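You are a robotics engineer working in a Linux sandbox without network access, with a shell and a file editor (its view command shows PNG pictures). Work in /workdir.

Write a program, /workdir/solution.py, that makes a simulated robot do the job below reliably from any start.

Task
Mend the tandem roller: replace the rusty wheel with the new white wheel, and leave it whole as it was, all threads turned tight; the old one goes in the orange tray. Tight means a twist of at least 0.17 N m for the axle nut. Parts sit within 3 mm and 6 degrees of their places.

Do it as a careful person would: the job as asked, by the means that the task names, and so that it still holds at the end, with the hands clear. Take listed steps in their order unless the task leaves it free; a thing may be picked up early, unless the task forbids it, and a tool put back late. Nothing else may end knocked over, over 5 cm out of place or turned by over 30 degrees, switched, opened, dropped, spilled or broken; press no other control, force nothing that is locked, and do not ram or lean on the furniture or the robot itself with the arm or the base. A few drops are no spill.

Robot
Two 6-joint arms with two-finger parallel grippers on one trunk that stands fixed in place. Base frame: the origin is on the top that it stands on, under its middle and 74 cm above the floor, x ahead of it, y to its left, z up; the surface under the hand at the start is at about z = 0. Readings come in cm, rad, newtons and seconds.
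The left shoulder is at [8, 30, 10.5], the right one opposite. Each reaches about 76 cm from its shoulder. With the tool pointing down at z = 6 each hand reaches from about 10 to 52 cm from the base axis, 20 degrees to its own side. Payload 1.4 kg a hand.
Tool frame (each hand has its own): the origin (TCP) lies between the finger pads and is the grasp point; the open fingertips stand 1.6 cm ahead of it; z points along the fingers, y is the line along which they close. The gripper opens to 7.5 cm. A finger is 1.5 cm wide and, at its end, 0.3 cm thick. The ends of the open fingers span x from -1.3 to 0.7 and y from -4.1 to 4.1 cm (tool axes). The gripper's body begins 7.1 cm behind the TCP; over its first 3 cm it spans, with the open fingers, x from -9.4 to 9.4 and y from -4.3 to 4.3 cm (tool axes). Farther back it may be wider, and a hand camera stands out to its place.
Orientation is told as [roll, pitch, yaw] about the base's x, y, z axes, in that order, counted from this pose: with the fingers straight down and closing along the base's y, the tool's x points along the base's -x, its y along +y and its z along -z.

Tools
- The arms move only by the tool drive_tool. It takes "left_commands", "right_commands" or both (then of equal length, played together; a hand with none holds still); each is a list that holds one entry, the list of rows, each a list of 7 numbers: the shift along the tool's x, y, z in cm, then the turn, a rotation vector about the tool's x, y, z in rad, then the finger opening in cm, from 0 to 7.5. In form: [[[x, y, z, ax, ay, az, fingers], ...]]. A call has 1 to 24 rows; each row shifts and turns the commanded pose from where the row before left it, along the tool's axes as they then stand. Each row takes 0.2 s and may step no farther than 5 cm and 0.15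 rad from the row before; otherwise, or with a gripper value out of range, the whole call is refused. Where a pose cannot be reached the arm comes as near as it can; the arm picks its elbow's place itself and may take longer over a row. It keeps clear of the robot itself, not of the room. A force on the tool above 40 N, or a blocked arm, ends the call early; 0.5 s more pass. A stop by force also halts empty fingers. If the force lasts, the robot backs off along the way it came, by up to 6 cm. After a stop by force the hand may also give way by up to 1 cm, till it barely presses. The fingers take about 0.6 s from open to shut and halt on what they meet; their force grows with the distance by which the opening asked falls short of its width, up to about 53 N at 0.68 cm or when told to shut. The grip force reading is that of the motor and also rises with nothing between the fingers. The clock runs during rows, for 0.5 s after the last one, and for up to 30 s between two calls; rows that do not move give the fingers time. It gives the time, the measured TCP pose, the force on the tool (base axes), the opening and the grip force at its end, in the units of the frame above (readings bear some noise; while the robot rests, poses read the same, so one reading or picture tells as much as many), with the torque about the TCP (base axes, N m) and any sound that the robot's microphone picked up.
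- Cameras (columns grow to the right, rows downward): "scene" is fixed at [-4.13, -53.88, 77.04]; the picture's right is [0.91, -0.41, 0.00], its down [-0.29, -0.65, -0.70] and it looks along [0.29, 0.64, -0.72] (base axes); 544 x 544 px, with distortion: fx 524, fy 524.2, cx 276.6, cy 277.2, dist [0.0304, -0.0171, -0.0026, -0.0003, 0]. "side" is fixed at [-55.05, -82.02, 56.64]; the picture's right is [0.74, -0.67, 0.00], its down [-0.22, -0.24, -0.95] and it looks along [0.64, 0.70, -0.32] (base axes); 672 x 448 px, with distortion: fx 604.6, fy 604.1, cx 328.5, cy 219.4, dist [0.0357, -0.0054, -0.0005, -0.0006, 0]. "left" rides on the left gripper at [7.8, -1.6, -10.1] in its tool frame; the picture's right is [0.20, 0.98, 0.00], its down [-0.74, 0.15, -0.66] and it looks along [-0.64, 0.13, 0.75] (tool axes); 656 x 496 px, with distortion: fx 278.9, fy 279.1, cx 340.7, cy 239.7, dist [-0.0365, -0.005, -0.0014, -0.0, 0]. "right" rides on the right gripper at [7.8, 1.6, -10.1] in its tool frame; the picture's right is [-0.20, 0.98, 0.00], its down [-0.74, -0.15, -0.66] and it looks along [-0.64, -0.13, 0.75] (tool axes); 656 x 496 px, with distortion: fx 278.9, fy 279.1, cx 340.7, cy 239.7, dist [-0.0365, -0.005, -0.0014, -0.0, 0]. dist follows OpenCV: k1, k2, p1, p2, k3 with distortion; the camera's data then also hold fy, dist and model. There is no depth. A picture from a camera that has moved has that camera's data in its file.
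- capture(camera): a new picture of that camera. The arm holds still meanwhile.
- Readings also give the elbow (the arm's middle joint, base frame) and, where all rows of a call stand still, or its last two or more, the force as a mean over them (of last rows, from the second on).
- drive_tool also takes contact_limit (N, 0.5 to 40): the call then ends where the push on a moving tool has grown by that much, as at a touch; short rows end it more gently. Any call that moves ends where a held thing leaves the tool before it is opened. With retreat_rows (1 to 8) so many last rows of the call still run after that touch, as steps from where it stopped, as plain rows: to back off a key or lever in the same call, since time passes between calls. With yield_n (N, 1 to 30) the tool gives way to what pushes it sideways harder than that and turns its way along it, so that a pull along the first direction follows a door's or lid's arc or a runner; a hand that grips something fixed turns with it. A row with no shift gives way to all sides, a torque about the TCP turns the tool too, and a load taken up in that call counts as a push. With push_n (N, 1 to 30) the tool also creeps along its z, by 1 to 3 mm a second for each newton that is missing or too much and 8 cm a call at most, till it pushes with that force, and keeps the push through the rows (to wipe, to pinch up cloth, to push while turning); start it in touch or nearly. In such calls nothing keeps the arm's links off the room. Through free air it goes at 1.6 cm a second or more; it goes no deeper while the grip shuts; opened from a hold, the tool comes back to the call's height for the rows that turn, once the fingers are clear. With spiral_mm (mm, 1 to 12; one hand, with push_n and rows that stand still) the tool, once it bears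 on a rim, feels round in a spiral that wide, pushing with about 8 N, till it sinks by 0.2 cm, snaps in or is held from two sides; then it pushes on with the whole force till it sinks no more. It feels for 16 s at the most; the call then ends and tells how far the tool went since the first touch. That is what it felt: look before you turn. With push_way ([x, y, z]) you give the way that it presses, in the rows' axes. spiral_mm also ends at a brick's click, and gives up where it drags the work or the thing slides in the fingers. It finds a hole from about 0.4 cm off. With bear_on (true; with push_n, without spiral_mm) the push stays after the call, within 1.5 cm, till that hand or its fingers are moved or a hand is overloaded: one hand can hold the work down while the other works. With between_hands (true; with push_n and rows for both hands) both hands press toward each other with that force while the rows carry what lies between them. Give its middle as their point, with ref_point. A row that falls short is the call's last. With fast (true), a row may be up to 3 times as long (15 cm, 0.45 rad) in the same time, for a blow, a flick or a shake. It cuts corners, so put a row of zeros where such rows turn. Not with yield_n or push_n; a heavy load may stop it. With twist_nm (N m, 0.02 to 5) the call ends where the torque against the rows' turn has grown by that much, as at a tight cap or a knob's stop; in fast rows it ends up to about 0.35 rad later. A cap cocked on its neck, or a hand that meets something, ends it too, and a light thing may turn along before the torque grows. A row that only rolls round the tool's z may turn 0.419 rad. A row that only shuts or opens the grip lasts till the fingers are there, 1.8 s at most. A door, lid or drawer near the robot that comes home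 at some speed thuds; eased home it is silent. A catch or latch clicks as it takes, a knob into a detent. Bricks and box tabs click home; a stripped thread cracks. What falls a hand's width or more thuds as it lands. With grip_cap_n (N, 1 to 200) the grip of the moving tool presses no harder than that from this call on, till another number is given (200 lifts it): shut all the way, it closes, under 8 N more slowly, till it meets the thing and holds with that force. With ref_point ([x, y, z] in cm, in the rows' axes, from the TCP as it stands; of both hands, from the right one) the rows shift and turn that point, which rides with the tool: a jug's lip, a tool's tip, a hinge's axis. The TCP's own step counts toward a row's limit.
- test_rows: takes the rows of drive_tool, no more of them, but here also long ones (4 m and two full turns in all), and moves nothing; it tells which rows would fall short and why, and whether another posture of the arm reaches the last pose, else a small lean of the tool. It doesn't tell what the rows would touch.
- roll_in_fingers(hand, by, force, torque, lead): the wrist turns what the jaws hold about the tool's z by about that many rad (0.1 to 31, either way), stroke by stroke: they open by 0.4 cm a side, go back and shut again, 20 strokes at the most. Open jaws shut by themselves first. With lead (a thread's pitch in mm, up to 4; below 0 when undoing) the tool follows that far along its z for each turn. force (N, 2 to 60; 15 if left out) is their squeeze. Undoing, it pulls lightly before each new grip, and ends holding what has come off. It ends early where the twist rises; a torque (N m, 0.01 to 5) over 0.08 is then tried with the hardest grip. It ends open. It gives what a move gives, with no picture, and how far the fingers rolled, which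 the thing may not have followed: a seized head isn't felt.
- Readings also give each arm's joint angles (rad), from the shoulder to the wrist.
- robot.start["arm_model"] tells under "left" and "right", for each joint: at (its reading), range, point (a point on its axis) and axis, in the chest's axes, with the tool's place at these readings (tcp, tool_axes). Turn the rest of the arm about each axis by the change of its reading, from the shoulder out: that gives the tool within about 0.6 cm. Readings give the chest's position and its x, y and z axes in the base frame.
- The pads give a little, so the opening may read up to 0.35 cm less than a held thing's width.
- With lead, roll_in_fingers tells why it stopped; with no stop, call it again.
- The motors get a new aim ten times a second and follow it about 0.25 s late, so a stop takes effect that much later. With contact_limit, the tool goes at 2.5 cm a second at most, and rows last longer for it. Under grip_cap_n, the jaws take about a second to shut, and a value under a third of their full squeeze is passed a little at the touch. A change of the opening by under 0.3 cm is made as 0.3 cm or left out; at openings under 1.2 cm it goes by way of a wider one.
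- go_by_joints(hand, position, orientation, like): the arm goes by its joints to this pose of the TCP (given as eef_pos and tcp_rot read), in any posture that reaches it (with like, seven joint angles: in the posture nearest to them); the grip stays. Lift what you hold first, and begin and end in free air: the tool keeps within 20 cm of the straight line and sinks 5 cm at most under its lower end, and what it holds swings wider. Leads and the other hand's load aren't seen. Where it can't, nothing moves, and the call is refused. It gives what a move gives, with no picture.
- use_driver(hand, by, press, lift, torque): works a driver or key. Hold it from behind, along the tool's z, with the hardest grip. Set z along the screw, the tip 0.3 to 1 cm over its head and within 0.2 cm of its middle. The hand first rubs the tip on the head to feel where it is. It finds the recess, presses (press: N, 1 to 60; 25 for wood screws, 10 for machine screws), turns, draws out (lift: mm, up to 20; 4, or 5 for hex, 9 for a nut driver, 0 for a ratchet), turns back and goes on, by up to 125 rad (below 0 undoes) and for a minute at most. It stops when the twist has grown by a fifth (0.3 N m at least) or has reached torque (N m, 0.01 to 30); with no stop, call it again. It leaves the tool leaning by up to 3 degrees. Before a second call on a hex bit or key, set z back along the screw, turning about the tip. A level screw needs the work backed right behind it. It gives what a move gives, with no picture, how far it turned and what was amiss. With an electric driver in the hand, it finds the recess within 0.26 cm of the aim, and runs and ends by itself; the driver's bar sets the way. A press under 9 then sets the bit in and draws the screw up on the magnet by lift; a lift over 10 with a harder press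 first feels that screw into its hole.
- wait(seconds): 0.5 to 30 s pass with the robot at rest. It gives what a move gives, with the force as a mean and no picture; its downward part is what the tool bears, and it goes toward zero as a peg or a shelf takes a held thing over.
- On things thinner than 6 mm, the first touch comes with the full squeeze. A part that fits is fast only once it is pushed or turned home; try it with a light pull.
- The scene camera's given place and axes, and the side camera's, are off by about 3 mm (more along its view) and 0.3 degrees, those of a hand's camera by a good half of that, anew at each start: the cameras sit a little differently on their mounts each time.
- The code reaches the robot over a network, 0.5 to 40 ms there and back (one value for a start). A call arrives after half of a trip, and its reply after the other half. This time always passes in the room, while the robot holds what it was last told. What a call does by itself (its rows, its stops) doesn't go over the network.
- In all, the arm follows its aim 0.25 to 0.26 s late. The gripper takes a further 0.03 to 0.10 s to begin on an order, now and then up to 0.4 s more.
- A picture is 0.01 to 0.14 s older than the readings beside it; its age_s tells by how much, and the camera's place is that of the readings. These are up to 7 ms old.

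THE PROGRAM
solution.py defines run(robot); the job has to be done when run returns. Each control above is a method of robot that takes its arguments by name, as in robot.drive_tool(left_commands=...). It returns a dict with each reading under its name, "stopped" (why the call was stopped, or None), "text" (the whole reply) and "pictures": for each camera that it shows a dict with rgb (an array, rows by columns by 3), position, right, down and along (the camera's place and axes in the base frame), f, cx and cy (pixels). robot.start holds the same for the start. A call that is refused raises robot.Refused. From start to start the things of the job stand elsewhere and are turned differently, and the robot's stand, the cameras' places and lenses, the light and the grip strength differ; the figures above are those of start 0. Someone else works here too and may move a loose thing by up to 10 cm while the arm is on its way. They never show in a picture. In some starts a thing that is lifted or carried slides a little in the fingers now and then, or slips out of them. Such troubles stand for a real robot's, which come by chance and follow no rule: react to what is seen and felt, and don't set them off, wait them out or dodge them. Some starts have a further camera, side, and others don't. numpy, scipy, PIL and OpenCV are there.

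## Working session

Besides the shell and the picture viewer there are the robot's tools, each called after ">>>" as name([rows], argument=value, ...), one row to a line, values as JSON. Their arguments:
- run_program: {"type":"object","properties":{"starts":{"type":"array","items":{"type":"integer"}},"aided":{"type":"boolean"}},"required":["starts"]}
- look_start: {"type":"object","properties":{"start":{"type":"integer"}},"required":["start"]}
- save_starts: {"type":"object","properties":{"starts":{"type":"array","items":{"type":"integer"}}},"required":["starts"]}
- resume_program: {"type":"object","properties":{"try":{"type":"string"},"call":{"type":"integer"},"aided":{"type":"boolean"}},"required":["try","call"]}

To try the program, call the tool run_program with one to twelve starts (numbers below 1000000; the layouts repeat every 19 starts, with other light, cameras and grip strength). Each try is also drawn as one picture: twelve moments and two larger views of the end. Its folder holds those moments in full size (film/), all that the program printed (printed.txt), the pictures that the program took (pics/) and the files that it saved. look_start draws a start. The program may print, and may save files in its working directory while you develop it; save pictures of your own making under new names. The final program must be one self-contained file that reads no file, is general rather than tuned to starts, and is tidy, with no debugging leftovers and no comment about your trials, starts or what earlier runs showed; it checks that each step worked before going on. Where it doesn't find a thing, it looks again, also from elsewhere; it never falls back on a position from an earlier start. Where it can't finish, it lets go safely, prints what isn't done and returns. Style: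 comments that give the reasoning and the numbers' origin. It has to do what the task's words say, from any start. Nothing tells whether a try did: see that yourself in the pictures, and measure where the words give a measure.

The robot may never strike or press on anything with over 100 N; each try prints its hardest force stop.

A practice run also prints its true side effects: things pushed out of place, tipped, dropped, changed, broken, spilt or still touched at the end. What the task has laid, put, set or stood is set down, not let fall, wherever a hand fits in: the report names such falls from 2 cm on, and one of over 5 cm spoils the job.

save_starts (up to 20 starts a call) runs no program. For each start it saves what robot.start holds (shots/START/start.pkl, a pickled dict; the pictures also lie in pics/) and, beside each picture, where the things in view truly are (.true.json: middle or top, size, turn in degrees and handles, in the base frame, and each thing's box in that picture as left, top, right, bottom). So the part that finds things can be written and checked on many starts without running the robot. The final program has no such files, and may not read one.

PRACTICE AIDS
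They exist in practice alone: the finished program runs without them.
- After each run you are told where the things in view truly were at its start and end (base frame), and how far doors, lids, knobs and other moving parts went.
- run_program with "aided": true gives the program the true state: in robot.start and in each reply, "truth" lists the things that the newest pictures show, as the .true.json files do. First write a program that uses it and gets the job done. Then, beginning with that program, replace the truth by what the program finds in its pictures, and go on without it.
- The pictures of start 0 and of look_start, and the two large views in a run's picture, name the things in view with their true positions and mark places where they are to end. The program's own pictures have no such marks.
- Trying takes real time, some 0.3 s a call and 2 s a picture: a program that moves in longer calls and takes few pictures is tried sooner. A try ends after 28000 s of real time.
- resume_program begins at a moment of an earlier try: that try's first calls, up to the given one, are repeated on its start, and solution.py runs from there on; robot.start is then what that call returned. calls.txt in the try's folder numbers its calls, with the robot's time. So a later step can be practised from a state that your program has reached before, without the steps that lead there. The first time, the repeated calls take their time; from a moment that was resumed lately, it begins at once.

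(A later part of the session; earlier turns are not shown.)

```bash
cd /workdir && cat src/p/5_job.py
```

```text
# ----------------------------------------------------------------------------------------- the job

CLEAR = 1.2  # hand and load pass this high over things: twice what the arm strays, yet a part that slips falls little
HEADINGS = np.arange(24) * np.pi / 12
PITCHES = (-0.85, 0.5)  # the most with the fingertips on the table: camera or heels are then 1 cm above it
TIGHT = 0.3  # N m beyond friction: the 0.17 asked with room for the reading's doubt; half of what the grip can pass


def hold(part, yaw, pitch):
    """The part's pose in a hand that has taken it at this yaw and pitch."""
    return (Pose(part.tips, pointing_down(yaw, pitch)) * Pose(-TIPS * Z)).inv


def upright(part):
    """Level, or leaning no more than the hand can follow. Sideways, as for the plate, the hand is slimmer."""
    return part.pose.R[2, 2] > np.cos(0.65 if part.round else 0.95)


class Job:
    def __init__(self, robot):
        self.robot = robot
        self.arms = [Arm(robot, side) for side in ("left", "right")]
        self.busy = None  # the arm that is away from home
        self.roller, self.tray, self.plate = Roller(), Tray(), Plate()
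        self.nuts = [Nut(), Nut()]
        self.kept, self.rusty, self.spare = Wheel("white"), Wheel("rust"), Wheel("white")
        self.things = [Stand(), self.roller, self.tray, self.plate, self.kept, self.rusty, self.spare] + self.nuts
        self.cameras = {name: picture["position"] for name, picture in robot.start["pictures"].items()}
        self.tables = {}  # the table's colour in each fixed camera
        self.rusty_side = None
        for arm in self.arms:  # at the start the open fingers stand out against the bare table
            arm.capture()

    # Keeping clear of things.

    def standing(self, skip=()):
        held = [arm.part for arm in self.arms]
        return [thing for thing in self.things if thing.pose is not None and thing not in [*skip, *held]]

    def ground(self, points, margin, skip=()):
        """The height of whatever stands within margin of each point."""
        heights = np.zeros(points.shape[:-1])
        for thing in self.standing(skip):
            local = level(thing.pose.p, thing.pose.yaw).inv(points)
            for solid in thing.solids:
                top = thing.pose.p[2] + solid.top + (solid.radius + solid.half.max()) * np.sin(thing.pose.tilt)
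                heights = np.where(solid.distance(local) < margin, np.maximum(heights, top), heights)
        return heights

    def safe_height(self, arm, pose, opening=None):
        """The TCP's height, no less than that of pose, at which hand and load are clear there, also while it opens."""
        hand = [finger for width in np.linspace(arm.opening, opening or arm.opening, 4) for finger in fingers(width)]
        points = pose(np.vstack([*hand, Z * TIPS, BODY] + ([arm.held(arm.part.hull)] if arm.part else [])))
        # The robot itself keeps clear of its own trunk and feet.
        return pose.p[2] + max(0.0, (self.ground(points, 1.0, self.things[:1]) + CLEAR - points[:, 2]).max())

    def rise(self, arm, height):
        """Straight up. Friction and the load may hold the arm back, so it goes again till it is there."""
        start = arm.pose
        for extra in (0.0, 0.3, 0.6):
            if arm.pose.p[2] < height - 0.3:
                arm.travel(start.moved(Z * (height + extra - start.p[2])))
        if arm.pose.p[2] < height - 0.6:
            raise Trouble(f"the {arm.side} hand is held down")

    def go(self, arm, goal, opening=None):
        """Straight up till clear, then over whatever is in the way to the lowest clear pose above goal."""
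        if self.busy is not arm:
            self.park()
            arm.anchor()
        self.busy, arm.goal = arm, goal
        self.rise(arm, self.safe_height(arm, arm.pose, opening))
        arm.opening = opening or arm.opening
        goal = goal.moved(Z * (self.safe_height(arm, goal) - goal.p[2]))
        poses = [arm.pose] + arm.between(arm.pose, goal, 2.0)
        if poses[0].apart(goal) > 1:  # ramps, not steps: the lagging arm cuts corners
            needs = np.array([self.safe_height(arm, pose) for pose in poses])
            if arm.part is None and poses[0].apart(goal) > 4:  # over the tray's rim, in case it has been moved
                needs = np.maximum(needs, 3 + CLEAR + TIPS)
            heights = [(needs - 0.5 * np.array([pose.apart(other) for other in poses])).max() for pose in poses]
            self.rise(arm, heights[0] - 0.3)
            poses = [pose.moved(Z * (height - pose.p[2])) for pose, height in zip(poses, heights)]
            poses += arm.between(poses[-1], goal, 1.0)
        arm.follow(poses[1:])

    def park(self):
        if self.busy:
            self.go(self.busy, self.busy.home)
            self.busy = None

    # Looking.

    def overview(self, camera="scene"):
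        view = View(self.robot.capture(camera=camera)["pictures"][camera])
        for points in self.arms[0].links() + self.arms[1].links():
            view.blank(view.pose.inv(points), 1)
        view.table = self.tables.setdefault(camera, view.table_colour())
        return view

    def look(self, arm):
        """A picture from the hand; if the roller is in it, the arm's model is corrected by it."""
        view = arm.capture()
        free = view.free.copy()
        if arm.part:
            view.blank(arm.mount.inv(arm.held(arm.part.hull)))
        # Till a few sightings have settled the model, a new posture may put the camera far off.
        for lost in [False] * bool(arm.fixes) + [True] * (len(arm.fixes) < 5):
            fit = fit_camera(view, self.roller, lost)
            view.fit, view.gauged = fit, False  # DEV
            if fit.share > (0.7 if lost else 0.6) and fit.count >= (60 if lost else 30):
                view.gauged = True  # DEV
                arm.fix(fit.pose * arm.mount.inv)
                view.pose, arm.table = fit.pose, view.table
                break
        view.free = free
        return view

    def nearest_arm(self, point):
        return min(self.arms, key=lambda arm: np.linalg.norm(arm.pivots[0] - point) - 3 * (arm is self.busy))

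    def vantage(self, arm, point, height, twist=0.0, short=3.0):
        """A pose short of point from which the hand's camera, which looks ahead, sees it; within easy reach."""
        bearing = np.clip(arm.bearing(point), -1.25, 1.25)  # farther round, the hand would meet the trunk
        out = np.clip(np.hypot(*(point - arm.pivots[0])[:2]) - short, 21, 38)
        return Pose(arm.pivots[0] * (1, 1, 0) + turn(Z * bearing) @ (out, 0, height), pointing_down(bearing + twist))

    def gauge(self, arm):
        """An arm's first look at the roller, from well above, since till then it may be 2 cm off."""
        for twist in (0, 0.6, -0.6):
            if not arm.fixes:
                self.go(arm, self.vantage(arm, self.roller.pose.p, 10, twist))
                self.look(arm)
        if not arm.fixes:
            raise Trouble(f"the {arm.side} camera does not find the roller")

    def lookouts(self):
        """Pictures of the table from ever more places. An arm that swings also uncovers what it hid."""
        yield self.overview()
        if self.busy:
            self.park()
            yield self.overview()
        if "side" in self.cameras:
            yield self.overview("side")
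        for arm in sorted(self.arms, key=lambda arm: np.linalg.norm(arm.pivots[0] - self.cameras["scene"])):
            for inward in (0.7, 1.25, 0.15, -0.4):
                ahead = turn(-Z * inward * np.sign(arm.pivots[0][1])) @ X * 24
                self.go(arm, self.vantage(arm, arm.pivots[0] + ahead, 14), 7.5)
                yield self.look(arm) if self.roller.pose else arm.capture()
                yield self.overview()

    def beyond(self, points):
        """How far points lie behind the studs. The leaflet, with pictures of the parts, may stand from 8 cm on."""
        return points[..., 0] - self.roller.pose.p[0]

    def leads(self, view, thing, heights=(0.0, 1.4, 3.4)):
        """Sightings of the thing, on the table or on the roller's levels, that are not a known twin of it.

        Another job's parts lie on a board past the tray, from 35 cm beside the roller on.
        """
        twins = [other for other in self.standing([thing]) if other.name == thing.name]
        leads = []
        for height in heights[:1 if thing is self.tray else 3]:
            for pose in sightings(view, thing, height):
                under = np.zeros(1) if thing is self.tray else self.ground(pose(thing.hull), 0.0, [thing])
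                lowest = under.min() if thing.lost else under.max()  # a fallen thing may lean on something
                if (lowest - 1 < height < under.max() + 1 and self.beyond(pose.p) < 14
                        and abs(pose.p[1] - self.roller.pose.p[1]) < 35
                        and all(solid.distance(pose.p) > 1 for solid in Stand.solids)
                        and all(pose.apart(twin.pose) > thing.extent * 1.4 for twin in twins)):
                    leads.append(pose)
        return leads

    def clearance(self, part, pose):
        """How far the part at pose is above what would bear it. A loose thing may lie over it as well as under it."""
        points, loose = pose(part.hull), [self.plate, self.kept, self.rusty, self.spare] + self.nuts
        return np.clip(0, *((points[:, 2] - self.ground(points, 0.0, skip)).min() for skip in ([part], loose)))

    def could_rest(self, part, pose):
        """It must lie on something, and at a slant only where that is uneven."""
        uneven = np.ptp(self.ground(pose(part.hull), 0.4, [part])) > 0
        return abs(self.clearance(part, pose)) < 0.8 and (uneven or np.sin(2 * pose.tilt) < 0.35)

    def recognise(self, view, thing, guesses, fallen=False):
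        """The best fit of the thing near one of the guesses in a hand's picture, or None."""
        reaches = (30, 20, 12, 8, 4, 3, 2) if thing is self.tray else (10, 6, 4, 3, 2, 2)
        spread = (1.0, 1.0, 0.5, 0.25, 0.25, 0.1) if fallen else (1.0, 1.0, 0.3, 0.03, 0.03, 0.1)
        fits = [fit_thing(view, thing, guess, spread, reaches=reaches) for guess in guesses]
        self.last = max(fits, key=lambda fit: fit.share * (fit.count >= 22), default=None)  # DEV
        return best_of(fit for fit in fits if fit.share > 0.6 and fit.count >= 22
                       and likeness(view, thing, fit.pose) > (0.15 if fallen else 0.4)  # on edge it mirrors the table
                       and (not fallen or self.could_rest(thing, fit.pose)))

    def pinpoint(self, view, thing):
        """Updates the thing's pose from a hand's picture, also if it has moved or fallen over. Tells if it is there."""
        best = self.recognise(view, thing, [thing.pose], thing.pose.tilt > 0.1)
        if best is None or best.share < 0.85 or thing.lost:
            guesses = [level(thing.pose(thing.middle), thing.pose.yaw) * Pose(-thing.middle)]
            guesses += sorted(self.leads(view, thing), key=thing.pose.apart)[:4]
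            slides = [0.0]
            if thing is self.plate:  # from afar it looks the same turned round or slid, and merges with the wheels
                guesses += [guess * level((1.4, 0, 0), np.pi) for guess in guesses] + [self.roller.seat(0, PLATE_SEAT)]
                slides = np.linspace(-1.5, 1.5, 7)
            best = best_of([best, self.recognise(view, thing, [g * Pose(Y * y) for g in guesses for y in slides])])
            if best is None or best.share < (0.9 if thing.lost else 0.75):
                poses = [pose for guess in guesses for pose in tumbles(view, thing, guess)]
                fallen = self.recognise(view, thing, poses, fallen=True)
                if fallen and fallen.share > max(0.65, best.share + 5 / best.count if best else 0):  # five edges more
                    best = fallen
        if best is None:
            return False
        pose = best.pose
        if pose.R[2, 2] < 0 and isinstance(thing, Wheel):  # both its faces are alike
            pose = pose * Pose(2 * thing.middle, turn(X * np.pi))
        thing.pose, thing.lost = level(pose.p, pose.yaw), False
        if pose.R[2, 2] < np.cos(0.1):  # its size tells its distance poorly, but it must rest on something
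            sight = (view.pose.p - pose.p) / (view.pose.p - pose.p)[2]
            thing.pose = pose.moved(-sight * np.clip(self.clearance(thing, pose), -0.5, 0.5))
        return True

    def inspect(self, thing):
        """Pinpoints the thing from a distance, at need from a second side; the hand stays short of the leaflet."""
        arm = self.nearest_arm(thing.pose.p)
        self.gauge(arm)
        for twist in (0.0, 0.6)[:1 + thing.lost]:
            self.go(arm, self.vantage(arm, thing.pose.p, 9, twist, max(3.0, self.beyond(thing.pose.p))), 7.5)
            if self.pinpoint(self.look(arm), thing):
                return True
        return False

    def search(self, thing, confirm):
        """Tries where the thing was last seen, then each sighting in ever more pictures, till confirm holds."""
        found, last, tried = thing.pose is not None and confirm(), thing.pose, []
        for view in () if found else self.lookouts():
            for thing.lost in (False, True):
                leads = self.leads(view, thing)
                for lead in (sorted(leads, key=last.apart) if last else leads)[:3]:
                    if all(lead.apart(other) > 2.5 for other in tried):
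                        thing.pose, thing.lost = lead, True
                        tried.append(lead)
                        found = confirm()
                        if found:
                            return found
        if not found:
            thing.pose = None
            raise Trouble(f"the {thing.name} is not to be found")
        return found

    # Choosing how to hold a part and where to put it.

    def merit(self, arm, part, tool, lift=1.0, shut=False):
        """How well the arm can have its open hand round the part at tool and that much higher; 0 or less if not."""
        twist = abs(wrap(tool.yaw - arm.bearing(tool.p)))
        if twist > 2.1:
            return -1.0
        points = tool(np.vstack([*fingers(0 if shut else part.width + part.play), BODY]))
        gaps = sum((self.ground(points, margin, [part]) < points[:, 2] + 0.15).all() for margin in (0.15, 0.5, 1.0))
        room = min(arm.room(tool), arm.room(tool.moved(Z * lift)), 0.2) - 0.04 if gaps else -1.0
        mishaps = sum(tool.apart(other) < 3 and abs(wrap(tool.yaw - other.yaw)) < 0.7 for other in arm.mishaps)
        # Fingers that do not close level would graze a leaning part on their way down.
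        ease = 0.5 ** mishaps * (1 - abs(tool.R[2, 1])) ** 2
        return (room + 0.05 * gaps - 0.02 * twist) * ease if room > 0 else room

    def best_hold(self, arm, part, held, pose):
        """(merit, tool pose): the best way for the arm to have the part at pose."""
        # The part must go straight up and down past a stud or the tray's rim.
< truncated lines 266-541 >
...one:
            arm.jaws(min(max(arm.opening, arm.width + 1.2, 2.5), 7.5))
            return self.rise(arm, self.safe_height(arm, arm.pose))
        part.pose = arm.pose * arm.held
        if arm.grips(part):
            with suppress(Trouble):
                spot = self.free_spot(part, lambda spot: self.best_hold(arm, part, arm.held, spot)[0] > 0)
                self.go(arm, self.best_hold(arm, part, arm.held, spot)[1])
            with suppress(Trouble):  # wherever it has got to, down till it stands
                arm.travel(arm.pose.moved(-Z * (self.clearance(part, arm.pose * arm.held) + 0.2)), 0.5, free=False)
        self.let_go(arm)
        part.pose, part.lost = part.pose.moved(-Z * self.clearance(part, part.pose)), True

    def persist(self, step, *args):
        """Does a step, starting it afresh after each mishap. Either way the hands end empty."""
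        for tries_left in range(5, -1, -1):
            try:
                return step(*args)
            except Trouble as trouble:
                print(f"Trouble: {trouble}.")
                if self.busy:
                    self.busy.mishaps.append(self.busy.goal)
                    with suppress(Trouble):
                        self.recover(self.busy)
                if not tries_left:
                    raise

    def move(self, part, target):
        """Takes the part to target, by way of the table if no one hand reaches both places."""
        for _ in range(3):
            arm = self.take(part, target)
            direct = self.best_hold(arm, part, arm.held, target)[0] > 0
            goal = target if direct else self.free_spot(part, lambda spot: (
                self.best_hold(arm, part, arm.held, spot)[0] > 0 and self.plan(part, [spot, target])))
            self.put(arm, goal)
            if direct:
                return
        raise Trouble(f"the {part.name} cannot be brought to its place")

    def set_aside(self, arm):
        part = arm.part
        spot = self.free_spot(part, lambda spot: self.best_hold(arm, part, arm.held, spot)[0] > 0.15)
        self.put(arm, spot)

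    # The nuts. The last joint turns a little over half a turn, so they are turned stroke by stroke.

    def stroke_range(self, nut):
        """(arm, low, high): the arm that can swing farthest round the nut, and between which yaws.

        Far out the wrist cannot bend enough for an upright hand, so the nut may be gripped at a slant.
        """
        options = []
        for arm in self.arms:
            far = np.hypot(*(nut.pose.p - arm.pivots[0])[:2])
            for nut.pitch in (0.0, -0.12):
                run = []
                for yaw in arm.bearing(nut.pose.p) + np.arange(-2.2, 2.2, 0.05):
                    run = run + [yaw] if arm.room(self.nut_grip(nut, yaw).moved(Z)) > 0.09 else []
                    if run:
                        options.append((run[-1] - run[0] - 0.03 * far + 5 * nut.pitch, nut.pitch, arm, run[0], run[-1]))
        if not options:
            raise Trouble("no hand reaches the nut")
        _, nut.pitch, *best = max(options, key=lambda option: option[0])
        return best

    def nut_grip(self, nut, yaw):
        """The fingertips stay 0.4 cm off the plate, more than the arm strays in a swing."""
        return level((*nut.pose.p[:2], max(nut.pose.p[2], NUT_SEAT + 0.1)), yaw) * hold(nut, 0, nut.pitch).inv

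    def nut_height(self, arm, nut):
        """Sees how far the nut is up its stud; None if it is not there."""
        view = self.look(arm)
        fit = fit_thing(view, nut, nut.pose, (0.2, 0.2, 0.4, 0.01, 0.01, 0.01))
        self.last = fit  # DEV
        if fit.share < 0.6 or likeness(view, nut, fit.pose) < 0.5:
            return None
        nut.pose = level((*nut.pose.p[:2], fit.pose.p[2]))
        return fit.pose.p[2]

    def threaded(self, nut, side):
        """Tells if the nut was last seen upright on its stud, and if so centres it there."""
        if nut.pose is None or nut.lost or nut.pose.apart(self.roller.seat(side, 0)) > 0.5 or nut.pose.R[2, 2] < 0.98:
            return False
        nut.pose = self.roller.seat(side, np.clip(nut.pose.p[2], NUT_SEAT, THREAD_START))
        return True

    def straddle(self, arm, nut, yaw):
        """Sees that the nut is on its stud, at need from a second side, and comes down round it, fingers open."""
        self.gauge(arm)
        for heading in (yaw, arm.bearing(nut.pose.p)):
            self.go(arm, self.nut_grip(nut, heading), nut.width + nut.play)
            if self.nut_height(arm, nut) is not None:
                if heading != yaw:
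                    self.go(arm, self.nut_grip(nut, yaw))
                    self.look(arm)
                return self.lower_onto(arm, self.nut_grip(nut, yaw))
        nut.lost = True
        raise Trouble("the nut is not to be seen on its stud")

    def swing_back(self, arm, nut, yaw):
        bearing = arm.bearing(nut.pose.p)
        now = bearing + wrap(arm.pose.yaw - bearing)
        arm.opening = nut.width + nut.play
        stop = arm.roll(self.nut_grip(nut, now), nut.pose.p, yaw - now, free=True)
        if stop or arm.settle(self.nut_grip(nut, yaw), within=(0.25, 0.18, 0.03, 0.2), tries=4) > 3:
            raise Trouble("the open fingers caught on something")

    def squared(self, arm, nut):
        """The pose into which the closing fingers pull the hand."""
        here = Pose(arm.pose.p, pointing_down(arm.pose.yaw, nut.pitch))
        return here * Pose(Y * here.inv(nut.pose.p)[1])

    def unscrew(self, nut, side):
        """Turns the nut off its stud and lays it on the table."""
        if not self.threaded(nut, side):
            self.search(nut, lambda: self.approach(nut, None))
            if not self.threaded(nut, side):
                return self.clear_away(nut)
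        arm, low, high = self.stroke_range(nut)
        self.straddle(arm, nut, low)
        gain = LEAD * (high - low) / (2 * np.pi)
        for stroke in range(int(3 * (THREAD_START - NUT_SEAT) / gain)):
            if stroke % 3 == 2:
                self.nut_height(arm, nut)
            start, arm.opening = self.squared(arm, nut), nut.width - 1
            # Once most of the thread is undone, each stroke ends with a pull: the hand rises if the nut is off.
            pull = 0.7 * (max(stroke * gain, nut.pose.p[2] - NUT_SEAT) > 0.35)
            stop = arm.roll(start, nut.pose.p, high - low, gain, pull)
            if stop or not arm.grips(nut):
                nut.lost = True
                raise Trouble("the fingers slid off the nut")
            # The arm itself gives by up to 0.3 cm, but a free nut that is let go above the stud's tip topples.
            if pull and arm.pose.p[2] - start.p[2] > gain + 0.12:
                arm.travel(arm.pose.moved(Z * 0.8), free=False)
            risen = arm.pose.p[2] - start.p[2]
            if pull and risen > gain + 0.5:
                nut.pose = nut.pose.moved(Z * risen)
                self.lift(arm, nut, hold(nut, 0, nut.pitch))
                return self.set_aside(arm)
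            nut.pose = nut.pose.moved(Z * gain * (nut.pose.p[2] < THREAD_START))
            self.swing_back(arm, nut, low)
        raise Trouble("the nut does not come off")

    def screw_on(self, nut, side):
        """Sets the nut on its stud, runs it down and tightens it."""
        if nut.pose is None or nut.lost:
            self.search(nut, lambda: self.approach(nut, None))
        if not self.threaded(nut, side):
            self.move(nut, self.roller.seat(side, THREAD_START))
        arm, low, high = self.stroke_range(nut)
        self.straddle(arm, nut, high)
        gain = LEAD * (high - low) / (2 * np.pi)
        for stroke in range(int(3 * (THREAD_START - NUT_SEAT) / gain)):
            start, arm.opening = self.squared(arm, nut), nut.width - 1
            push = 0.2 * (nut.pose.p[2] > THREAD_START - 0.15)  # till the thread has caught
            # The stop comes up to 0.35 rad late, which adds about 0.25 N m: still less than the grip passes.
            stop = arm.roll(start.moved(-Z * push), nut.pose.p, low - high, -gain, twist_nm=0.12)
            if not arm.grips(nut):
                raise Trouble("the fingers slid off the nut")
            nut.pose = nut.pose.moved(-Z * gain * (not stop and nut.pose.p[2] > NUT_SEAT))
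            self.swing_back(arm, nut, (low + high) / 2 + 0.5 if stop else high)
            if stop or stroke % 3 == 2:
                height = self.nut_height(arm, nut)
                if height is None:
                    raise Trouble("the nut is not to be seen on its stud")
                if stop and height < NUT_SEAT + 0.2 and self.tighten(arm, nut):
                    arm.jaws(nut.width + nut.play)
                    return self.rise(arm, self.safe_height(arm, arm.pose))
                if stop:
                    self.swing_back(arm, nut, high)
        raise Trouble("the nut does not come down tight")

    def tighten(self, arm, nut):
        """Turns in steps of 3 degrees (0.04 N m each on a seated nut) till the torque read says it is tight."""
        arm.roll(self.nut_grip(nut, arm.pose.yaw), nut.pose.p, -0.2, free=True)
        friction = max(arm.torque, 0.03)  # what turning the open hand the same way reads
        start, torques = self.squared(arm, nut), [0.0]
        arm.jaws(nut.width - 1)
        for step in range(16):
            arm.roll(Pose(nut.pose.p, turn(-Z * 0.05 * step)) * start.moved(-nut.pose.p), nut.pose.p, -0.05)
            torques.append(arm.torque - friction)
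            if min(torques[-2:]) > TIGHT:
                break
        self.torques = torques  # DEV
        return sorted(torques)[-2] > 0.8 * TIGHT and arm.grips(nut)

    # The steps.

    def find_roller(self):
        for view in self.lookouts():
            # A fixed camera's tilt is known well, that of a hand's camera only to some degrees.
            sag, tilt, reaches = (0.5, 0.08, (12, 8, 5, 3, 2, 2)) if view.pose.p[2] < 40 else (1e-3, 1e-4, (5, 3, 2, 2))
            guesses = [guess * Pose(shift) * flip for guess in sightings(view, self.roller, 0.0)
                       for shift in grid(*[np.array([-0.8, 0, 0.8])] * 2).reshape(-1, 3) for flip in Roller.flips]
            spread = (1, 1, sag, tilt, tilt, 0.05)
            fits = [fit_thing(view, self.roller, guess, spread, reaches=reaches) for guess in guesses]
            best = best_of(fit for fit in fits if fit.share > 0.8 and fit.count > 50)  # a quarter of its outline
            self.last = best  # DEV
            if best and self.confirm_roller(level(best.pose.p * (1, 1, 0), best.pose.yaw)):
                self.plate.pose = self.roller.seat(0, PLATE_SEAT)
                for side, nut, wheel in zip((-1, 1), self.nuts, (self.rusty, self.kept)):
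                    nut.pose, wheel.pose = self.roller.seat(side, NUT_SEAT), self.roller.seat(side, WHEEL_SEAT)
                for thing in (self.tray, self.spare):
                    thing.pose = next(iter(self.leads(view, thing, [0.0])), None)
                return
        raise Trouble("the roller is not to be found")

    def confirm_roller(self, pose):
        """Its outline is nearly the same either way round; the nuts, seen from close by, tell which is right."""
        arm = self.nearest_arm(pose(Y * STUD_Y))
        self.go(arm, self.vantage(arm, pose.p, 10))
        view, options = arm.capture(), []
        read = view.pose
        for flip in Roller.flips:
            self.roller.pose, view.pose = pose * flip, read
            view.pose = fit_camera(view, self.roller, True).pose
            brass = min(likeness(view, Nut(), self.roller.seat(side, NUT_SEAT)) for side in (-1, 1))
            options.append((brass, self.roller.pose))
        brass, pose = max(options, key=lambda option: option[0])
        self.roller.pose = pose if brass > 0.75 else None  # the wrong way round, a third of each nut is missed
        return self.roller.pose is not None

    def find_the_rest(self):
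        """Before anything comes apart, and so that the hands can keep clear of them."""
        for thing in (self.tray, self.spare):
            if thing.pose is None:
                self.search(thing, lambda: self.inspect(thing))

    def clear_away(self, part):
        """Lays the part on the table, unless it is seen to lie there."""
        if part.pose is None or part.lost or part.pose.p[2] < 0.5:
            self.search(part, lambda: self.approach(part, None))
        if part.pose.p[2] > 0.5 or part.pose.tilt > 0.1:
            spot = None
            if self.plan(part, [part.pose]):  # the hand that takes it must have somewhere to put it
                spot = self.free_spot(part, lambda spot: self.plan(part, [part.pose, spot]))
            self.set_aside(self.take(part, spot))

    def tell_wheels(self):
        """With the plate off, both wheels lie open to view."""
        for view in self.lookouts():
            rust = {side: likeness(view, self.rusty, self.roller.seat(side, WHEEL_SEAT)) for side in (-1, 1)}
            side = max(rust, key=rust.get)
            if rust[side] > rust[-side] + 0.3:
                self.rusty_side = side
                self.rusty.pose, self.kept.pose = (self.roller.seat(s, WHEEL_SEAT) for s in (side, -side))
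                return
        raise Trouble("the rusty wheel cannot be told from the good one")

    def discard_rusty(self):
        if self.rusty.lost:
            self.search(self.rusty, lambda: self.inspect(self.rusty))
        self.search(self.tray, lambda: self.inspect(self.tray))
        if not self.tray.holds(self.rusty.pose) or self.rusty.pose.tilt > 0.1:
            self.move(self.rusty, self.tray.seat())

    def fit_spare(self):
        self.move(self.spare, self.roller.seat(self.rusty_side, WHEEL_SEAT))

    def fit_plate(self):
        self.move(self.plate, self.roller.seat(0, PLATE_SEAT))

    def steps(self):
        return [("find the roller", self.find_roller),
                ("find the tray and the new wheel", self.find_the_rest),
                ("take the first nut off", self.unscrew, self.nuts[1], 1),
                ("take the second nut off", self.unscrew, self.nuts[0], -1),
                ("lift the side plate off", self.clear_away, self.plate),
                ("tell which wheel is rusty", self.tell_wheels),
                ("put the rusty wheel in the tray", self.discard_rusty),
                ("put the new wheel on", self.fit_spare),
                ("put the side plate back", self.fit_plate),
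                ("tighten the first nut", self.screw_on, self.nuts[1], 1),
                ("tighten the second nut", self.screw_on, self.nuts[0], -1)]


def run(robot):
    job = Job(robot)
    steps = job.steps()
    try:
        while steps:
            job.persist(*steps[0][1:])
            steps.pop(0)
        print("The roller is mended.")
    except Trouble as trouble:
        print(f"Stopped: {trouble}. Not done: {', '.join(step[0] for step in steps)}.")
    with suppress(Trouble):
        job.park()
```

```bash
cd /workdir && sed -n 262,545p src/p/5_job.py
```

```text
    def best_hold(self, arm, part, held, pose):
        """(merit, tool pose): the best way for the arm to have the part at pose."""
        # The part must go straight up and down past a stud or the tray's rim.
        lift = STUD_TOP + 1.0 - pose.p[2] if self.on_stud(part, pose) or self.tray.holds(pose) else 1.0
        tools = [pose * level((0, 0, 0), spin) * held.inv for spin in (HEADINGS if part.round else [0])]
        return max(((self.merit(arm, part, tool, lift), tool) for tool in tools), key=lambda option: option[0])

    def on_stud(self, part, pose):
        hole = pose(Y * STUD_Y) if part is self.plate else pose.p
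        return any(np.hypot(*(self.roller.seat(side, 0).p - hole)[:2]) < 0.5 for side in (-1, 1))

    def plan(self, part, places):
        """(arm, held): a hand and a hold that serve at all the places, or None. Upright holds come first."""
        options = []
        for pitch in (0, -0.25, 0.25):
            for yaw in [0] if part.round else [-np.pi / 2, np.pi / 2]:
                held = hold(part, yaw, pitch)
                for arm in self.arms:
                    merit = min(self.best_hold(arm, part, held, place)[0] for place in places)
                    if merit > 0:
                        options.append((merit + 0.04 * (arm is self.busy) - 0.2 * abs(pitch), arm, held))
            if any(option[0] > 0.1 for option in options):
                break
        return max(options, key=lambda option: option[0])[1:] if options else None

    def free_spot(self, part, usable):
        """The nearest usable place for the part where fresh pictures show bare table all round it."""
        views = [self.overview()] + ([self.look(self.busy)] if self.busy and self.busy.fixes else [])
        bare = np.any([seen & masks["table"] for masks, seen in (view.colours(TABLE) for view in views)], 0)
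        bare = cv2.medianBlur(bare.astype(np.uint8), 5)
        empty = self.ground(TABLE, 0.5, [part]) == 0
        places = [p for p in TABLE[::6, ::6][empty[::6, ::6]]
                  if np.hypot(*p[:2]) > 14 and all(np.hypot(*(p - arm.pivots[0])[:2]) > 18 for arm in self.arms)]
        spots = [level(p, self.roller.pose.yaw + yaw) for yaw in ([0] if part.round else [0, -1, 1]) for p in places]
        spots = sorted((spot for spot in spots if self.beyond(spot(part.hull)).max() < 4.5),
                       key=lambda spot: part.pose.apart(spot) + 12 * abs(spot.yaw - self.roller.pose.yaw))
        for mask in (empty * bare, empty):  # if the arms hide too much, what is known of the table must do
            space = cv2.distanceTransform(np.pad(mask.astype(np.uint8), 1), cv2.DIST_L2, 5)[1:-1, 1:-1] * STEP
            for spot in spots:
                cells = (spot(part.hull) - TABLE[0, 0])[None, :, 1::-1] / STEP
                if View.sample(space, cells).min() > 2.2 and usable(spot):
                    return spot
        raise Trouble(f"there is no free place for the {part.name}")

    # Picking and placing.

    def approach(self, part, target):
        """Brings a hand over the part and sees it there. Gives (arm, held), or None if it is not there."""
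        for attempt in range(6):
            lost = part.lost
            if (lost or (not attempt and self.beyond(part.pose.p) > 5)) and not self.inspect(part):
                return None  # so far back it may have been the leaflet's picture
            before, steep = part.pose, not upright(part)
            stance = level(before(part.middle)) if steep else before
            plan = (target and self.plan(part, [stance, target])) or self.plan(part, [stance])
            if plan is None or (steep and not part.round):
                part.lost = True
                if attempt:  # a fresh look has not told otherwise
                    self.drag_clear(part)
                continue
            arm, held = plan
            self.gauge(arm)
            self.go(arm, self.best_hold(arm, part, held, stance)[1], part.width + part.play)
            part.lost = lost  # a lean shows best from close by
            if not self.pinpoint(self.look(arm), part):
                arm.mishaps.append(arm.goal)
                return None
            same = before.apart(part.pose) < 0.8 and (part.round or abs(wrap(before.yaw - part.pose.yaw)) < 0.1)
            if same and (self.best_hold(arm, part, held, part.pose)[0] > 0 if upright(part) else steep):
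                return plan
        return None

    def reach_for(self, part, tools, shut=False):
        """Brings a hand down to the best of the tool poses. Gives the arm, or None if there is no room."""
        merit, arm, tool = max(((self.merit(arm, part, tool, shut=shut), arm, tool)
                                for tool in tools for arm in self.arms), key=lambda option: option[0])
        if merit < 0.03:  # also the best after three mishaps there
            return None
        self.gauge(arm)
        self.go(arm, tool, 0.1 if shut else part.width + part.play)
        self.look(arm)
        self.lower_onto(arm, tool)
        return arm

    def drag_clear(self, part):
        """Drags a part that the fingers do not fit round toward the open table, their shut tips pressed on it.

        One that stands on edge is drawn sideways, so that it tips over and does not roll away.
        """
        axis, solid = part.pose.R[:, 2], part.solids[0]
        ways = [way for way in (turn(Z * yaw) @ X for yaw in HEADINGS) if part.pose.tilt < 1.2 or abs(way @ axis) > 0.9]
        way = min(ways, key=lambda way: self.ground(part.pose(part.hull) + 2 * way, 1.5, [part]).sum())
        face = (solid.top * (axis[2] > 0) - part.middle[2]) / axis[2]  # straight up from its middle to a face
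        top = part.pose(part.middle) + Z * min(face, (solid.radius + solid.half.min()) / np.sin(part.pose.tilt + 1e-6))
        tools = [Pose(top + Z * (TIPS + 0.3), pointing_down(yaw)) for yaw in HEADINGS]
        arm = self.reach_for(part, tools, shut=True) or self.reach_for(
            part, [tool.moved(0.6 * way) for tool in tools], shut=True)
        if arm is None:
            raise Trouble(f"no hand gets at the {part.name} as it lies")
        pressed = arm.goal.moved(-0.7 * Z)  # 0.4 cm too deep: about 8 N
        arm.travel(pressed, 0.25, free=False)
        arm.follow(arm.between(pressed, pressed.moved(2.5 * way), 0.3), free=False)
        part.pose, part.lost = part.pose.moved(1.3 * way), True  # the soft arm gives by about half
        self.rise(arm, self.safe_height(arm, arm.pose))

    def take(self, part, target):
        for _ in range(5):
            arm, held = self.search(part, lambda: self.approach(part, target))
            if upright(part):
                tool = self.best_hold(arm, part, held, part.pose)[1]
                self.lower_onto(arm, tool, Z if part.round else part.pose.R[:, 2])
                arm.jaws(max(0, part.width - 1))  # 0.7 short of the width gives the full squeeze
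                self.lift(arm, part, held)
                return arm
            self.roll_over(part)
        raise Trouble(f"the {part.name} does not come upright")

    def roll_over(self, part):
        """Turns a round part that stands on edge or on its head toward upright.

        It is taken across its level diameter and set down with the hand pitched, past the angle from which it
        tips over by itself. From its head that takes a pitch each way, and gets it only as far as its edge.
        """
        middle, axis = part.pose(part.middle), part.pose.R[:, 2]
        tips = middle + Z * max(-0.4, self.ground(middle, 0.0, [part]) + 0.3 - middle[2])
        ways = [(np.arctan2(axis[1], axis[0]) + half, 0) for half in (0, np.pi)]
        if axis[2] < -0.8:  # on the roller there is no room to pitch, so from there it only gets to the table
            ways = [(yaw, pitch) for yaw in HEADINGS for pitch in (PITCHES if tips[2] < 1 else [0])]
        # Pitched fingers must have their lowest corners at its middle, or it shoots out of them.
        arm = self.reach_for(part, [Pose(tips, pointing_down(yaw, pitch)) * Pose((0.56 * np.sign(pitch), 0, -TIPS))
                                    for yaw, pitch in ways])
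        if arm is None:
            return self.drag_clear(part)
        arm.jaws(part.width - 1)
        arm.part, arm.held = part, arm.pose.inv * part.pose
        self.check_grip(arm)
        rightness, pitch = max(((pointing_down(0, pitch) @ arm.held.R)[2, 2], pitch) for pitch in PITCHES)
        pitch *= rightness > -0.5  # else it would only drop back on its head

        def landing(spot):
            poses = [Pose(spot.p, pointing_down(yaw, pitch) @ arm.held.R) * Pose(-part.middle) for yaw in HEADINGS]
            tools = [pose.moved(-Z * pose(part.hull)[:, 2].min()) * arm.held.inv for pose in poses]
            return max(((self.merit(arm, part, tool, 3.0), tool) for tool in tools), key=lambda option: option[0])

        tool = landing(self.free_spot(part, lambda spot: landing(spot)[0] > 0.2))[1]
        self.go(arm, tool)
        arm.travel(tool.moved(-0.1 * Z), 0.5, free=False)
        self.let_go(arm)
        part.lost = True

    def lower_onto(self, arm, tool, axis=Z):
        """Brings the open hand down along the axis to the pose tool."""
        over = tool.moved(axis / axis[2] * (arm.pose.p[2] - tool.p[2]))
        if arm.pose.apart(over) > 0.25 or abs(wrap(arm.pose.yaw - tool.yaw)) > 0.1:
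            arm.travel(over)
        arm.travel(tool, 0.7)
        if arm.pose.p[2] > tool.p[2] + 0.7 or arm.settle(tool, within=(0.2, 0.12, 0.025, 0.05), tries=6) > 3:
            raise Trouble("the fingers met something on their way down")

    def lift(self, arm, part, held):
        """Raises the part just gripped till a picture shows it clear of all that is round it."""
        lay = arm.pose.inv(part.pose(part.tips))  # the pads centre and square it; along them it stays as it lay
        arm.part, arm.held = part, held.moved((lay - held(part.tips)) * (1, 0, 1))
        self.check_grip(arm)
        for _ in range(3):
            self.rise(arm, self.safe_height(arm, arm.pose))
            self.measure(arm)
            if self.safe_height(arm, arm.pose) < arm.pose.p[2] + CLEAR / 2:
                return
        raise Trouble(f"the {part.name} does not come up with the hand")

    def check_grip(self, arm):
        if not arm.grips(arm.part):
            raise Trouble(f"the {arm.part.name} is not between the fingers")

    def measure(self, arm):
        """Looks how the part sits in the fingers now. It can slide along the pads and swivel between them."""
        self.check_grip(arm)
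        view, part = self.look(arm), arm.part
        if part.round:
            view.free = view.whole  # these hide the fingers, not the other way round
        tool = arm.pose
        slips = [(0, 0, 0), (0, 0.5, 0), (0, -0.4, 0), (0, 0, 0.3), (0, 0, -0.3), (0, 0.5, 0.3), (0, 0.5, -0.3)]
        if part is self.plate:  # its long edges fit well even where it is off by a hole's width
            slips += [(-0.7, 0, 0), (0.7, 0, 0)]
        fits = []
        for along, out, swivel in slips:
            guess = tool * Pose((along, 0, TIPS + out), turn(Y * swivel)) * Pose(-Z * TIPS) * arm.held
            fits.append(fit_thing(view, part, guess, (0.3, 0.05, 0.3, 0.01, 0.1, 0.01), tool.R))
            if fits[-1].share > (0.75 if part.round else 0.9):
                break
        fit = max(fits, key=lambda fit: fit.share)
        self.last = fit  # DEV
        if fit.share < 0.55:
            raise Trouble(f"the {part.name} does not sit in the fingers as it should")
        arm.held, part.pose = tool.inv * fit.pose, fit.pose

    def carry(self, arm, target):
        """Takes the held part to just above target; gives target turned as the hand will set it down."""
        merit, tool = self.best_hold(arm, arm.part, arm.held, target)
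        if merit <= 0:
            raise Trouble(f"the {arm.part.name} cannot be set down as it is held")
        self.go(arm, tool)
        target = tool * arm.held
        self.measure(arm)
        return target

    def put(self, arm, target):
        """Sets the held part down at target and checks by a fresh picture that it lies there."""
        part = arm.part
        if self.tray.holds(target):  # the tray is loose: see from above its rim that it is still there
            self.carry(arm, target.moved(Z * 4))
            if not self.pinpoint(self.look(arm), self.tray):
                self.tray.pose = None
                raise Trouble("the tray has gone")
            target = self.tray.seat()
        target = self.carry(arm, target)
        if self.on_stud(part, target):
            self.feed(arm, target)
        for push in (0.2, 0.5, 0.8):  # each 0.1 cm too deep presses with about 2 N
            arm.travel(target.moved(-push * Z) * arm.held.inv, 0.5, free=False)
            self.check_grip(arm)
            if (arm.pose * arm.held).p[2] < target.p[2] + 0.25:
                break
        self.let_go(arm)
        if not self.lies_at(arm, part, target):
            part.lost = True
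            raise Trouble(f"the {part.name} does not lie where it was put")

    def let_go(self, arm):
        part, pose = arm.part, arm.pose * arm.held
        arm.jaws(part.width + part.play)
        part.pose, arm.part = level(pose(part.middle), pose.yaw) * Pose(-part.middle), None
        self.rise(arm, self.safe_height(arm, arm.pose))

    def feed(self, arm, target):
        """Lowers the held part over its stud in short steps, with a picture after each.

        The arm strays up to 0.3 cm in a descent, twice what the chamfers take up. So where the part stalls, on
        the stud's tip or on its shoulder, it is stirred under a light push, in a spiral that closes on the stud.
        The push itself bends the arm aside, so each spiral is aimed off by what the last one missed.
        """
        part, stir, lead = arm.part, 0.0, np.zeros(3)
        holes = np.outer((-1, 1) if part is self.plate else (0,), Y * STUD_Y)
        entry = target.moved(Z * (STUD_TOP + 0.25 - target.p[2]))
        arm.travel(entry * arm.held.inv, 0.5)
        for _ in range(3):
            arm.settle(entry * arm.held.inv, arm.held.p, (0.09, 0.15, 0.015, 0.015 if part is self.plate else 0.1), 5)
            self.measure(arm)
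            if np.abs(part.pose(holes) - entry(holes))[:, :2].max() < 0.12:
                break
        for _ in range(12):
            left, aside = part.pose(holes)[:, 2].max() - target.p[2], (part.pose.p - target.p) * (1, 1, 0)
            if left < (0.2 if stir > 0.3 else 0.1) and np.linalg.norm(aside) < 0.25:  # heights are seen to 0.1 cm
                return
            lead = np.clip(lead - aside, -0.6, 0.6) * bool(stir)
            goal = target.moved(lead + Z * max(left - (0.4 if stir else 0.7), -0.3)) * arm.held.inv
            spiral = [goal.moved(stir * s * turn(Z * s * 5 * np.pi) @ X) for s in np.linspace(1, 0, 20)]
            arm.follow(arm.between(arm.pose, goal, 0.25) + spiral * bool(stir), free=False)
            self.measure(arm)
            sunk = left - (part.pose(holes)[:, 2].max() - target.p[2])
            stir = 0.0 if sunk > 0.3 else min(stir + 0.3, 0.6)
        raise Trouble(f"the {part.name} does not go on the stud")

    def lies_at(self, arm, part, target):
        if not self.pinpoint(self.look(arm), part):
            return False
        if not self.on_stud(part, target):
            return self.tray.holds(part.pose) == self.tray.holds(target)
        if self.on_stud(part, part.pose) and abs(part.pose.p[2] - target.p[2]) < 0.25 and part.pose.tilt < 0.1:
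            part.pose = target
            return True
        return False

    def recover(self, arm):
        """After a mishap: sets down what is still held, or notes where it may have fallen, and lifts the hand."""
        arm.anchor()
        part = arm.part
        if part is None:
            arm.jaws(min(max(arm.opening, arm.width + 1.2, 2.5), 7.5))
            return self.rise(arm, self.safe_height(arm, arm.pose))
        part.pose = arm.pose * arm.held
        if arm.grips(part):
```

```bash
cd /workdir && cat src/p/3_things.py && cat build.sh final.sh tmp/sum.sh && cat ed.py && grep -n "def \|^class " dev.py src/dev.py 2>/dev/null
```

```text
# -------------------------------------------------------------------------------------- the things
# All sizes are the parts' own, measured in close pictures. A thing's origin lies in its underside.

STUD_Y = 3.6  # the studs stand at y = -3.6 and 3.6 in the roller's frame
STUD_TOP = 4.55
WHEEL_SEAT, PLATE_SEAT, NUT_SEAT = 1.6, 3.3, 3.6  # heights of the mounted parts' undersides
THREAD_START = 4.2  # a loose nut sinks to here over the stud's plain tip
LEAD = 0.1  # M6


class Thing:
    pose = None
    lost = False  # it has fallen or gone, so pose is only a guess
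    middle, tumbles = np.zeros(3), []  # the ways in which it may lie after a fall: (tilt, rise of its middle)
    round = False
    yard = 0.8  # width of the band round it that must look like its ground
    least = 0.35  # the score from which a sighting is worth a closer look


class Stand(Thing):
    """The robot's own trunk and the feet of its arms."""
    name, pose = "stand", Pose()
    solids = [Solid(radius=6.5, top=9), Solid(radius=4.5, top=99)] + [
        solid for y in (-30, 30) for solid in (Solid(5, y, (3.5, 10), top=0.6), Solid(6, y, radius=4.5, top=14))]


class Roller(Thing):
    """The fixed part: black base, back plate with spacers and studs, blue clamps."""
    name, face, extent, least = "roller", 1.5, 13.5, 0.1
    base = Solid(0.5, 0, (5, 12.5), top=1.2)
    clamps = [Solid(0.7, y, (0.9, 1.5), top=2.4) for y in (-10.7, 10.7)]
    solids = [base, Solid(0.7, 0, (2.1, 10.2), top=1.5)] + clamps + [
        solid for side in (-1, 1) for solid in (Solid(0.7, side * 7.8, (2.1, 0.7), top=PLATE_SEAT),
                                                Solid(0, side * STUD_Y, radius=0.3, top=STUD_TOP))]
    flips = [Pose(), level((1.2, 0, 0), np.pi)]  # turned round, its outline comes to lie nearly on itself
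    marks = [("dark", True, [base], -1.6, -0.2), ("blue", True, clamps, -9, 0)]

    def outline(self, eye):
        """Only edges that stay the same while the roller is taken apart."""
        clamps = [(np.array([-0.2, y - 1.49, 1.7]), np.array([1.58, y + 1.49, 1.95])) for y in (-10.72, 10.72)]
        mounted = [((-1.6, -8.7, 1.6), (3.0, 8.7, 3.7)), ((2.3, -1.8, 3.0), (3.0, 1.8, 5.0)),
                   ((-2.5, -6.1, 1.6), (2.5, 6.1, 3.3)), ((-1.3, -4.9, 3.6), (1.3, 4.9, 5.0))]
        back = box_outline((-1.39, -10.19, 1.4), (2.77, 10.19, 1.5), eye, -LIGHTER, 0.25)
        grey = np.vstack([box_outline((-4.5, -12.49, 0.1), (5.43, 12.49, 1.13), eye, LIGHTER, 0.5),
                          back[np.abs(back[:, 1]) > 8.7]])
        grey = unhidden(grey, eye, [(low - (0.2, 0.2, 0.5), high + (0.2, 0.2, 0.1)) for low, high in clamps])
        return unhidden(np.vstack([grey] + [box_outline(*clamp, eye, -BLUER, 0.3) for clamp in clamps]), eye, mounted)

    def seat(self, side, height):
        return self.pose * Pose((0, side * STUD_Y, height))


class Tray(Thing):
    name, colour, face, extent, yard, floor = "orange tray", "orange", 1.5, 9.6, 3.0, 0.4
    solids = [Solid(half=(7.5, 6), top=floor)] + [
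        solid for side in (-1, 1) for solid in (Solid(side * 7.25, 0, (0.25, 6), top=3),
                                                Solid(0, side * 5.75, (7.5, 0.25), top=3))]
    marks = [(colour, True, solids[:1], -3, -0.3)]

    def outline(self, eye):
        return box_outline((-7.5, -6.0, 0.0), (7.5, 6.0, 3.0), eye, GREYER, 0.5, 1.0)

    def seat(self):
        return level((*self.pose.p[:2], self.floor))

    def holds(self, pose):
        return self.pose is not None and self.solids[0].distance(self.pose.inv(pose.p)) < -2 and pose.p[2] < 1


class Nut(Thing):
    """width is what the fingers close on, tips where their ends go, play how far they open beyond it."""
    name, colour, face, extent, round = "axle nut", "brass", 1.0, 1.2, True
    width, tips, play = 2.4, (0, 0, 0.3), 1.4
    pitch = 0.0  # of the hand that turns it
    solids = [Solid(radius=1.2, top=1.3)]
    marks = [(colour, True, solids, -9, -0.2)]
    middle, tumbles = Z * 0.85, [(0.45, 0.2), (np.pi / 2, 0.35), (np.pi, -0.4)]
    hull = np.vstack([circle((0, 0, z), r, ANYHOW, 12)[:, :3] for z, r in ((0, 0.7), (0.39, 1.2), (1.3, 1.2))])

    def outline(self, eye):
        """The knurl, midway between its crests and roots, stands on a narrow collar 0.4 cm high."""
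        knurl, collar = (1.157, 0.39, 1.3), (0.7, 0.0, 0.39)
        hole = circle((0, 0, 1.3 * (eye[2] > 0)), 0.325, ANYHOW, 16)
        return np.vstack([off_cylinder(cylinder_outline(*knurl, eye, GREYER, 40), eye, *collar),
                          off_cylinder(cylinder_outline(*collar, eye, GREYER, 24), eye, 1.3, 0.35, 1.4),
                          hole[:16 * (abs(unit(eye)[2]) > 0.45)]])


class Wheel(Thing):
    face, extent, round = 1.6, 2.4, True
    width, tips, play = 4.8, (0, 0, 0.2), 1.5
    solids = [Solid(radius=2.4, top=1.6)]
    middle, tumbles = Z * 0.8, [(0.3, 0.6), (0.7, 1.2), (np.pi / 2, 1.6)]
    hull = np.vstack([circle((0, 0, z), radius, ANYHOW, 16)[:, :3] for z, radius in ((0, 1.2), (0, 2.4), (1.6, 2.4))])

    def __init__(self, colour):
        self.name, self.colour = {"white": ("new white wheel", "grey"), "rust": ("rusty wheel", "rust")}[colour]
        self.marks = [(colour, True, self.solids, -1.1, -0.3), (colour, False, self.solids, -9, -1.45)]

    def outline(self, eye):
        """The face toward the eye, with its rim and the bearing's black seal; from the side, the other rim too."""
        near = 1.6 * (eye[2] > 0.8)
        squarely = abs(unit(eye)[2])
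        rim, other = (circle((0, 0, z), 2.39, ANYHOW, 48) for z in (near, 1.6 - near))
        seal = np.vstack([circle((0, 0, near), 1.04, REDDER, 24), circle((0, 0, near), 0.76, -REDDER, 16)])
        other = other[facing(other, eye) & (squarely < 0.5)]
        return broadside(np.vstack([rim, other, seal[:40 * (squarely > 0.3)]]), eye)


class Plate(Thing):
    """The side plate, held by its upright tab. Its origin is midway between its holes."""
    name, colour, face, extent = "side plate", "grey", 0.3, 9.0
    width, tips, play = 0.38, (2.61, 0, 0.5), 1.8
    solids = [Solid(0.7, 0, (2.1, 8.5), top=0.3), Solid(2.61, 0, (0.19, 1.7), top=1.6)]
    marks = [(colour, True, solids[:1], -9, -0.3)]
    middle, tumbles = X * 0.7, [(0.15, 0.5), (0.35, 0.7), (0.7, 1.2)]
    hull = grid(np.linspace(-1.4, 2.8, 4), np.linspace(-8.5, 8.5, 13)).reshape(-1, 3)

    def outline(self, eye):
        above = eye * Z + (0.7, 0, 0)  # from here only upper edges are seen
        face = np.vstack([box_outline((-1.4, -8.5, 0.3), (2.8, 8.5, 0.3), above, ANYHOW, 0.35, 0.5)]
                         + [circle((0, y, 0.3), 0.34, ANYHOW, 18) for y in (-STUD_Y, STUD_Y)])
        tab = (2.42, -1.7, 1.6), (2.8, 1.7, 1.6)
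        return np.vstack([unhidden(face, eye, [((2.35, -1.8, 0.0), (2.9, 1.8, 1.7))]),
                          box_outline(*tab, above, ANYHOW, 0.3, 0.05)])


cd /workdir; cat src/p/[1-5]_*.py > src/sol.py
cat > solution.py <<EOT
import sys
sys.path.insert(0, '/workdir/src')
import dev
def run(robot):
    dev.run(robot, $1)
EOT
cd /workdir; cat src/p/[1-5]_*.py | grep -v '# DEV$' > solution.py
#!/bin/sh
# one line per step: calls/time, plus troubles and tighten results
for d in "$@"; do echo "## $d: $(grep -E '=== STEP' $d/log.txt | awk '{printf "%s:%s%s ", $5,$1,$2}')"; grep -E "PRINT|tighten (True|False)|!!" $d/log.txt | grep -v "torque grew" | cut -c1-190 | head -${N:-8}; done
def rep(f,a,b):
    import glob
    p=glob.glob('/workdir/src/p/%s_*.py'%f)[0] if len(str(f))==1 else f
    s=open(p).read(); assert s.count(a)==1,(f,s.count(a),a); open(p,'w').write(s.replace(a,b))
def between(f,a,b,new):
    import glob
    p=glob.glob('/workdir/src/p/%s_*.py'%f)[0] if len(str(f))==1 else f
    s=open(p).read(); assert s.count(a)==1,(f,s.count(a),a); i=s.index(a); j=s.index(b,i+1) if b else len(s); open(p,'w').write(s[:i]+new+s[j:])
src/dev.py:6:class Spy:
src/dev.py:7:    def __init__(s, robot, n=0):
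src/dev.py:9:    def __getattr__(s, k):
src/dev.py:11:        def g(**kw):
src/dev.py:22:class Abort(Exception): pass
src/dev.py:23:def log(*a):
src/dev.py:25:def rel(p):
src/dev.py:27:def true_near(name, p):
src/dev.py:35:def freeze(job):
src/dev.py:43:def patch():
src/dev.py:44:    def wrap_(cls, name, after=None, before=None):
src/dev.py:46:        def g(self, *a, **k):
src/dev.py:52:    def keep(job, v, tag):
src/dev.py:55:    def b_look(job, arm): G['before'] = arm.pose
src/dev.py:56:    def a_look(job, v, arm):
src/dev.py:62:    def fit_log(tag, job, thing, extra=''):
src/dev.py:71:    def b_settle(arm, *a, **k): G['n0'] = G['spy'].n
src/dev.py:73:    def state(arm): return rel(arm.pose.p), 'yaw', round(np.degrees(arm.pose.yaw)), 'tilt', round(np.degrees(arm.pose.tilt), 1), 'w', arm.width, 'g', arm.reply[arm.side + '_grasp_force'], 'F', arm.reply[arm.side + '_wrist_force'], 'T', arm.torque
src/dev.py:79:    def b_rec(job, arm): log('RECOVER', arm.side, arm.part and arm.part.name)
src/dev.py:81:    def pr(*a):
src/dev.py:88:def chaos(p, names):
src/dev.py:91:    def follow(arm, poses, free=True):
src/dev.py:101:def run(robot, resume=None, only=None, call=None, drops=None):
src/dev.py:128:def probe(job, nut, way, tag):
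src/dev.py:133:    def yaw():
src/dev.py:144:def probed(job):
src/dev.py:151:def torture(which, n=7):
src/dev.py:153:    def go(job):
src/dev.py:163:        def drop():
src/dev.py:189:def dragtest(job):
src/dev.py:191:    def trial(part):
```

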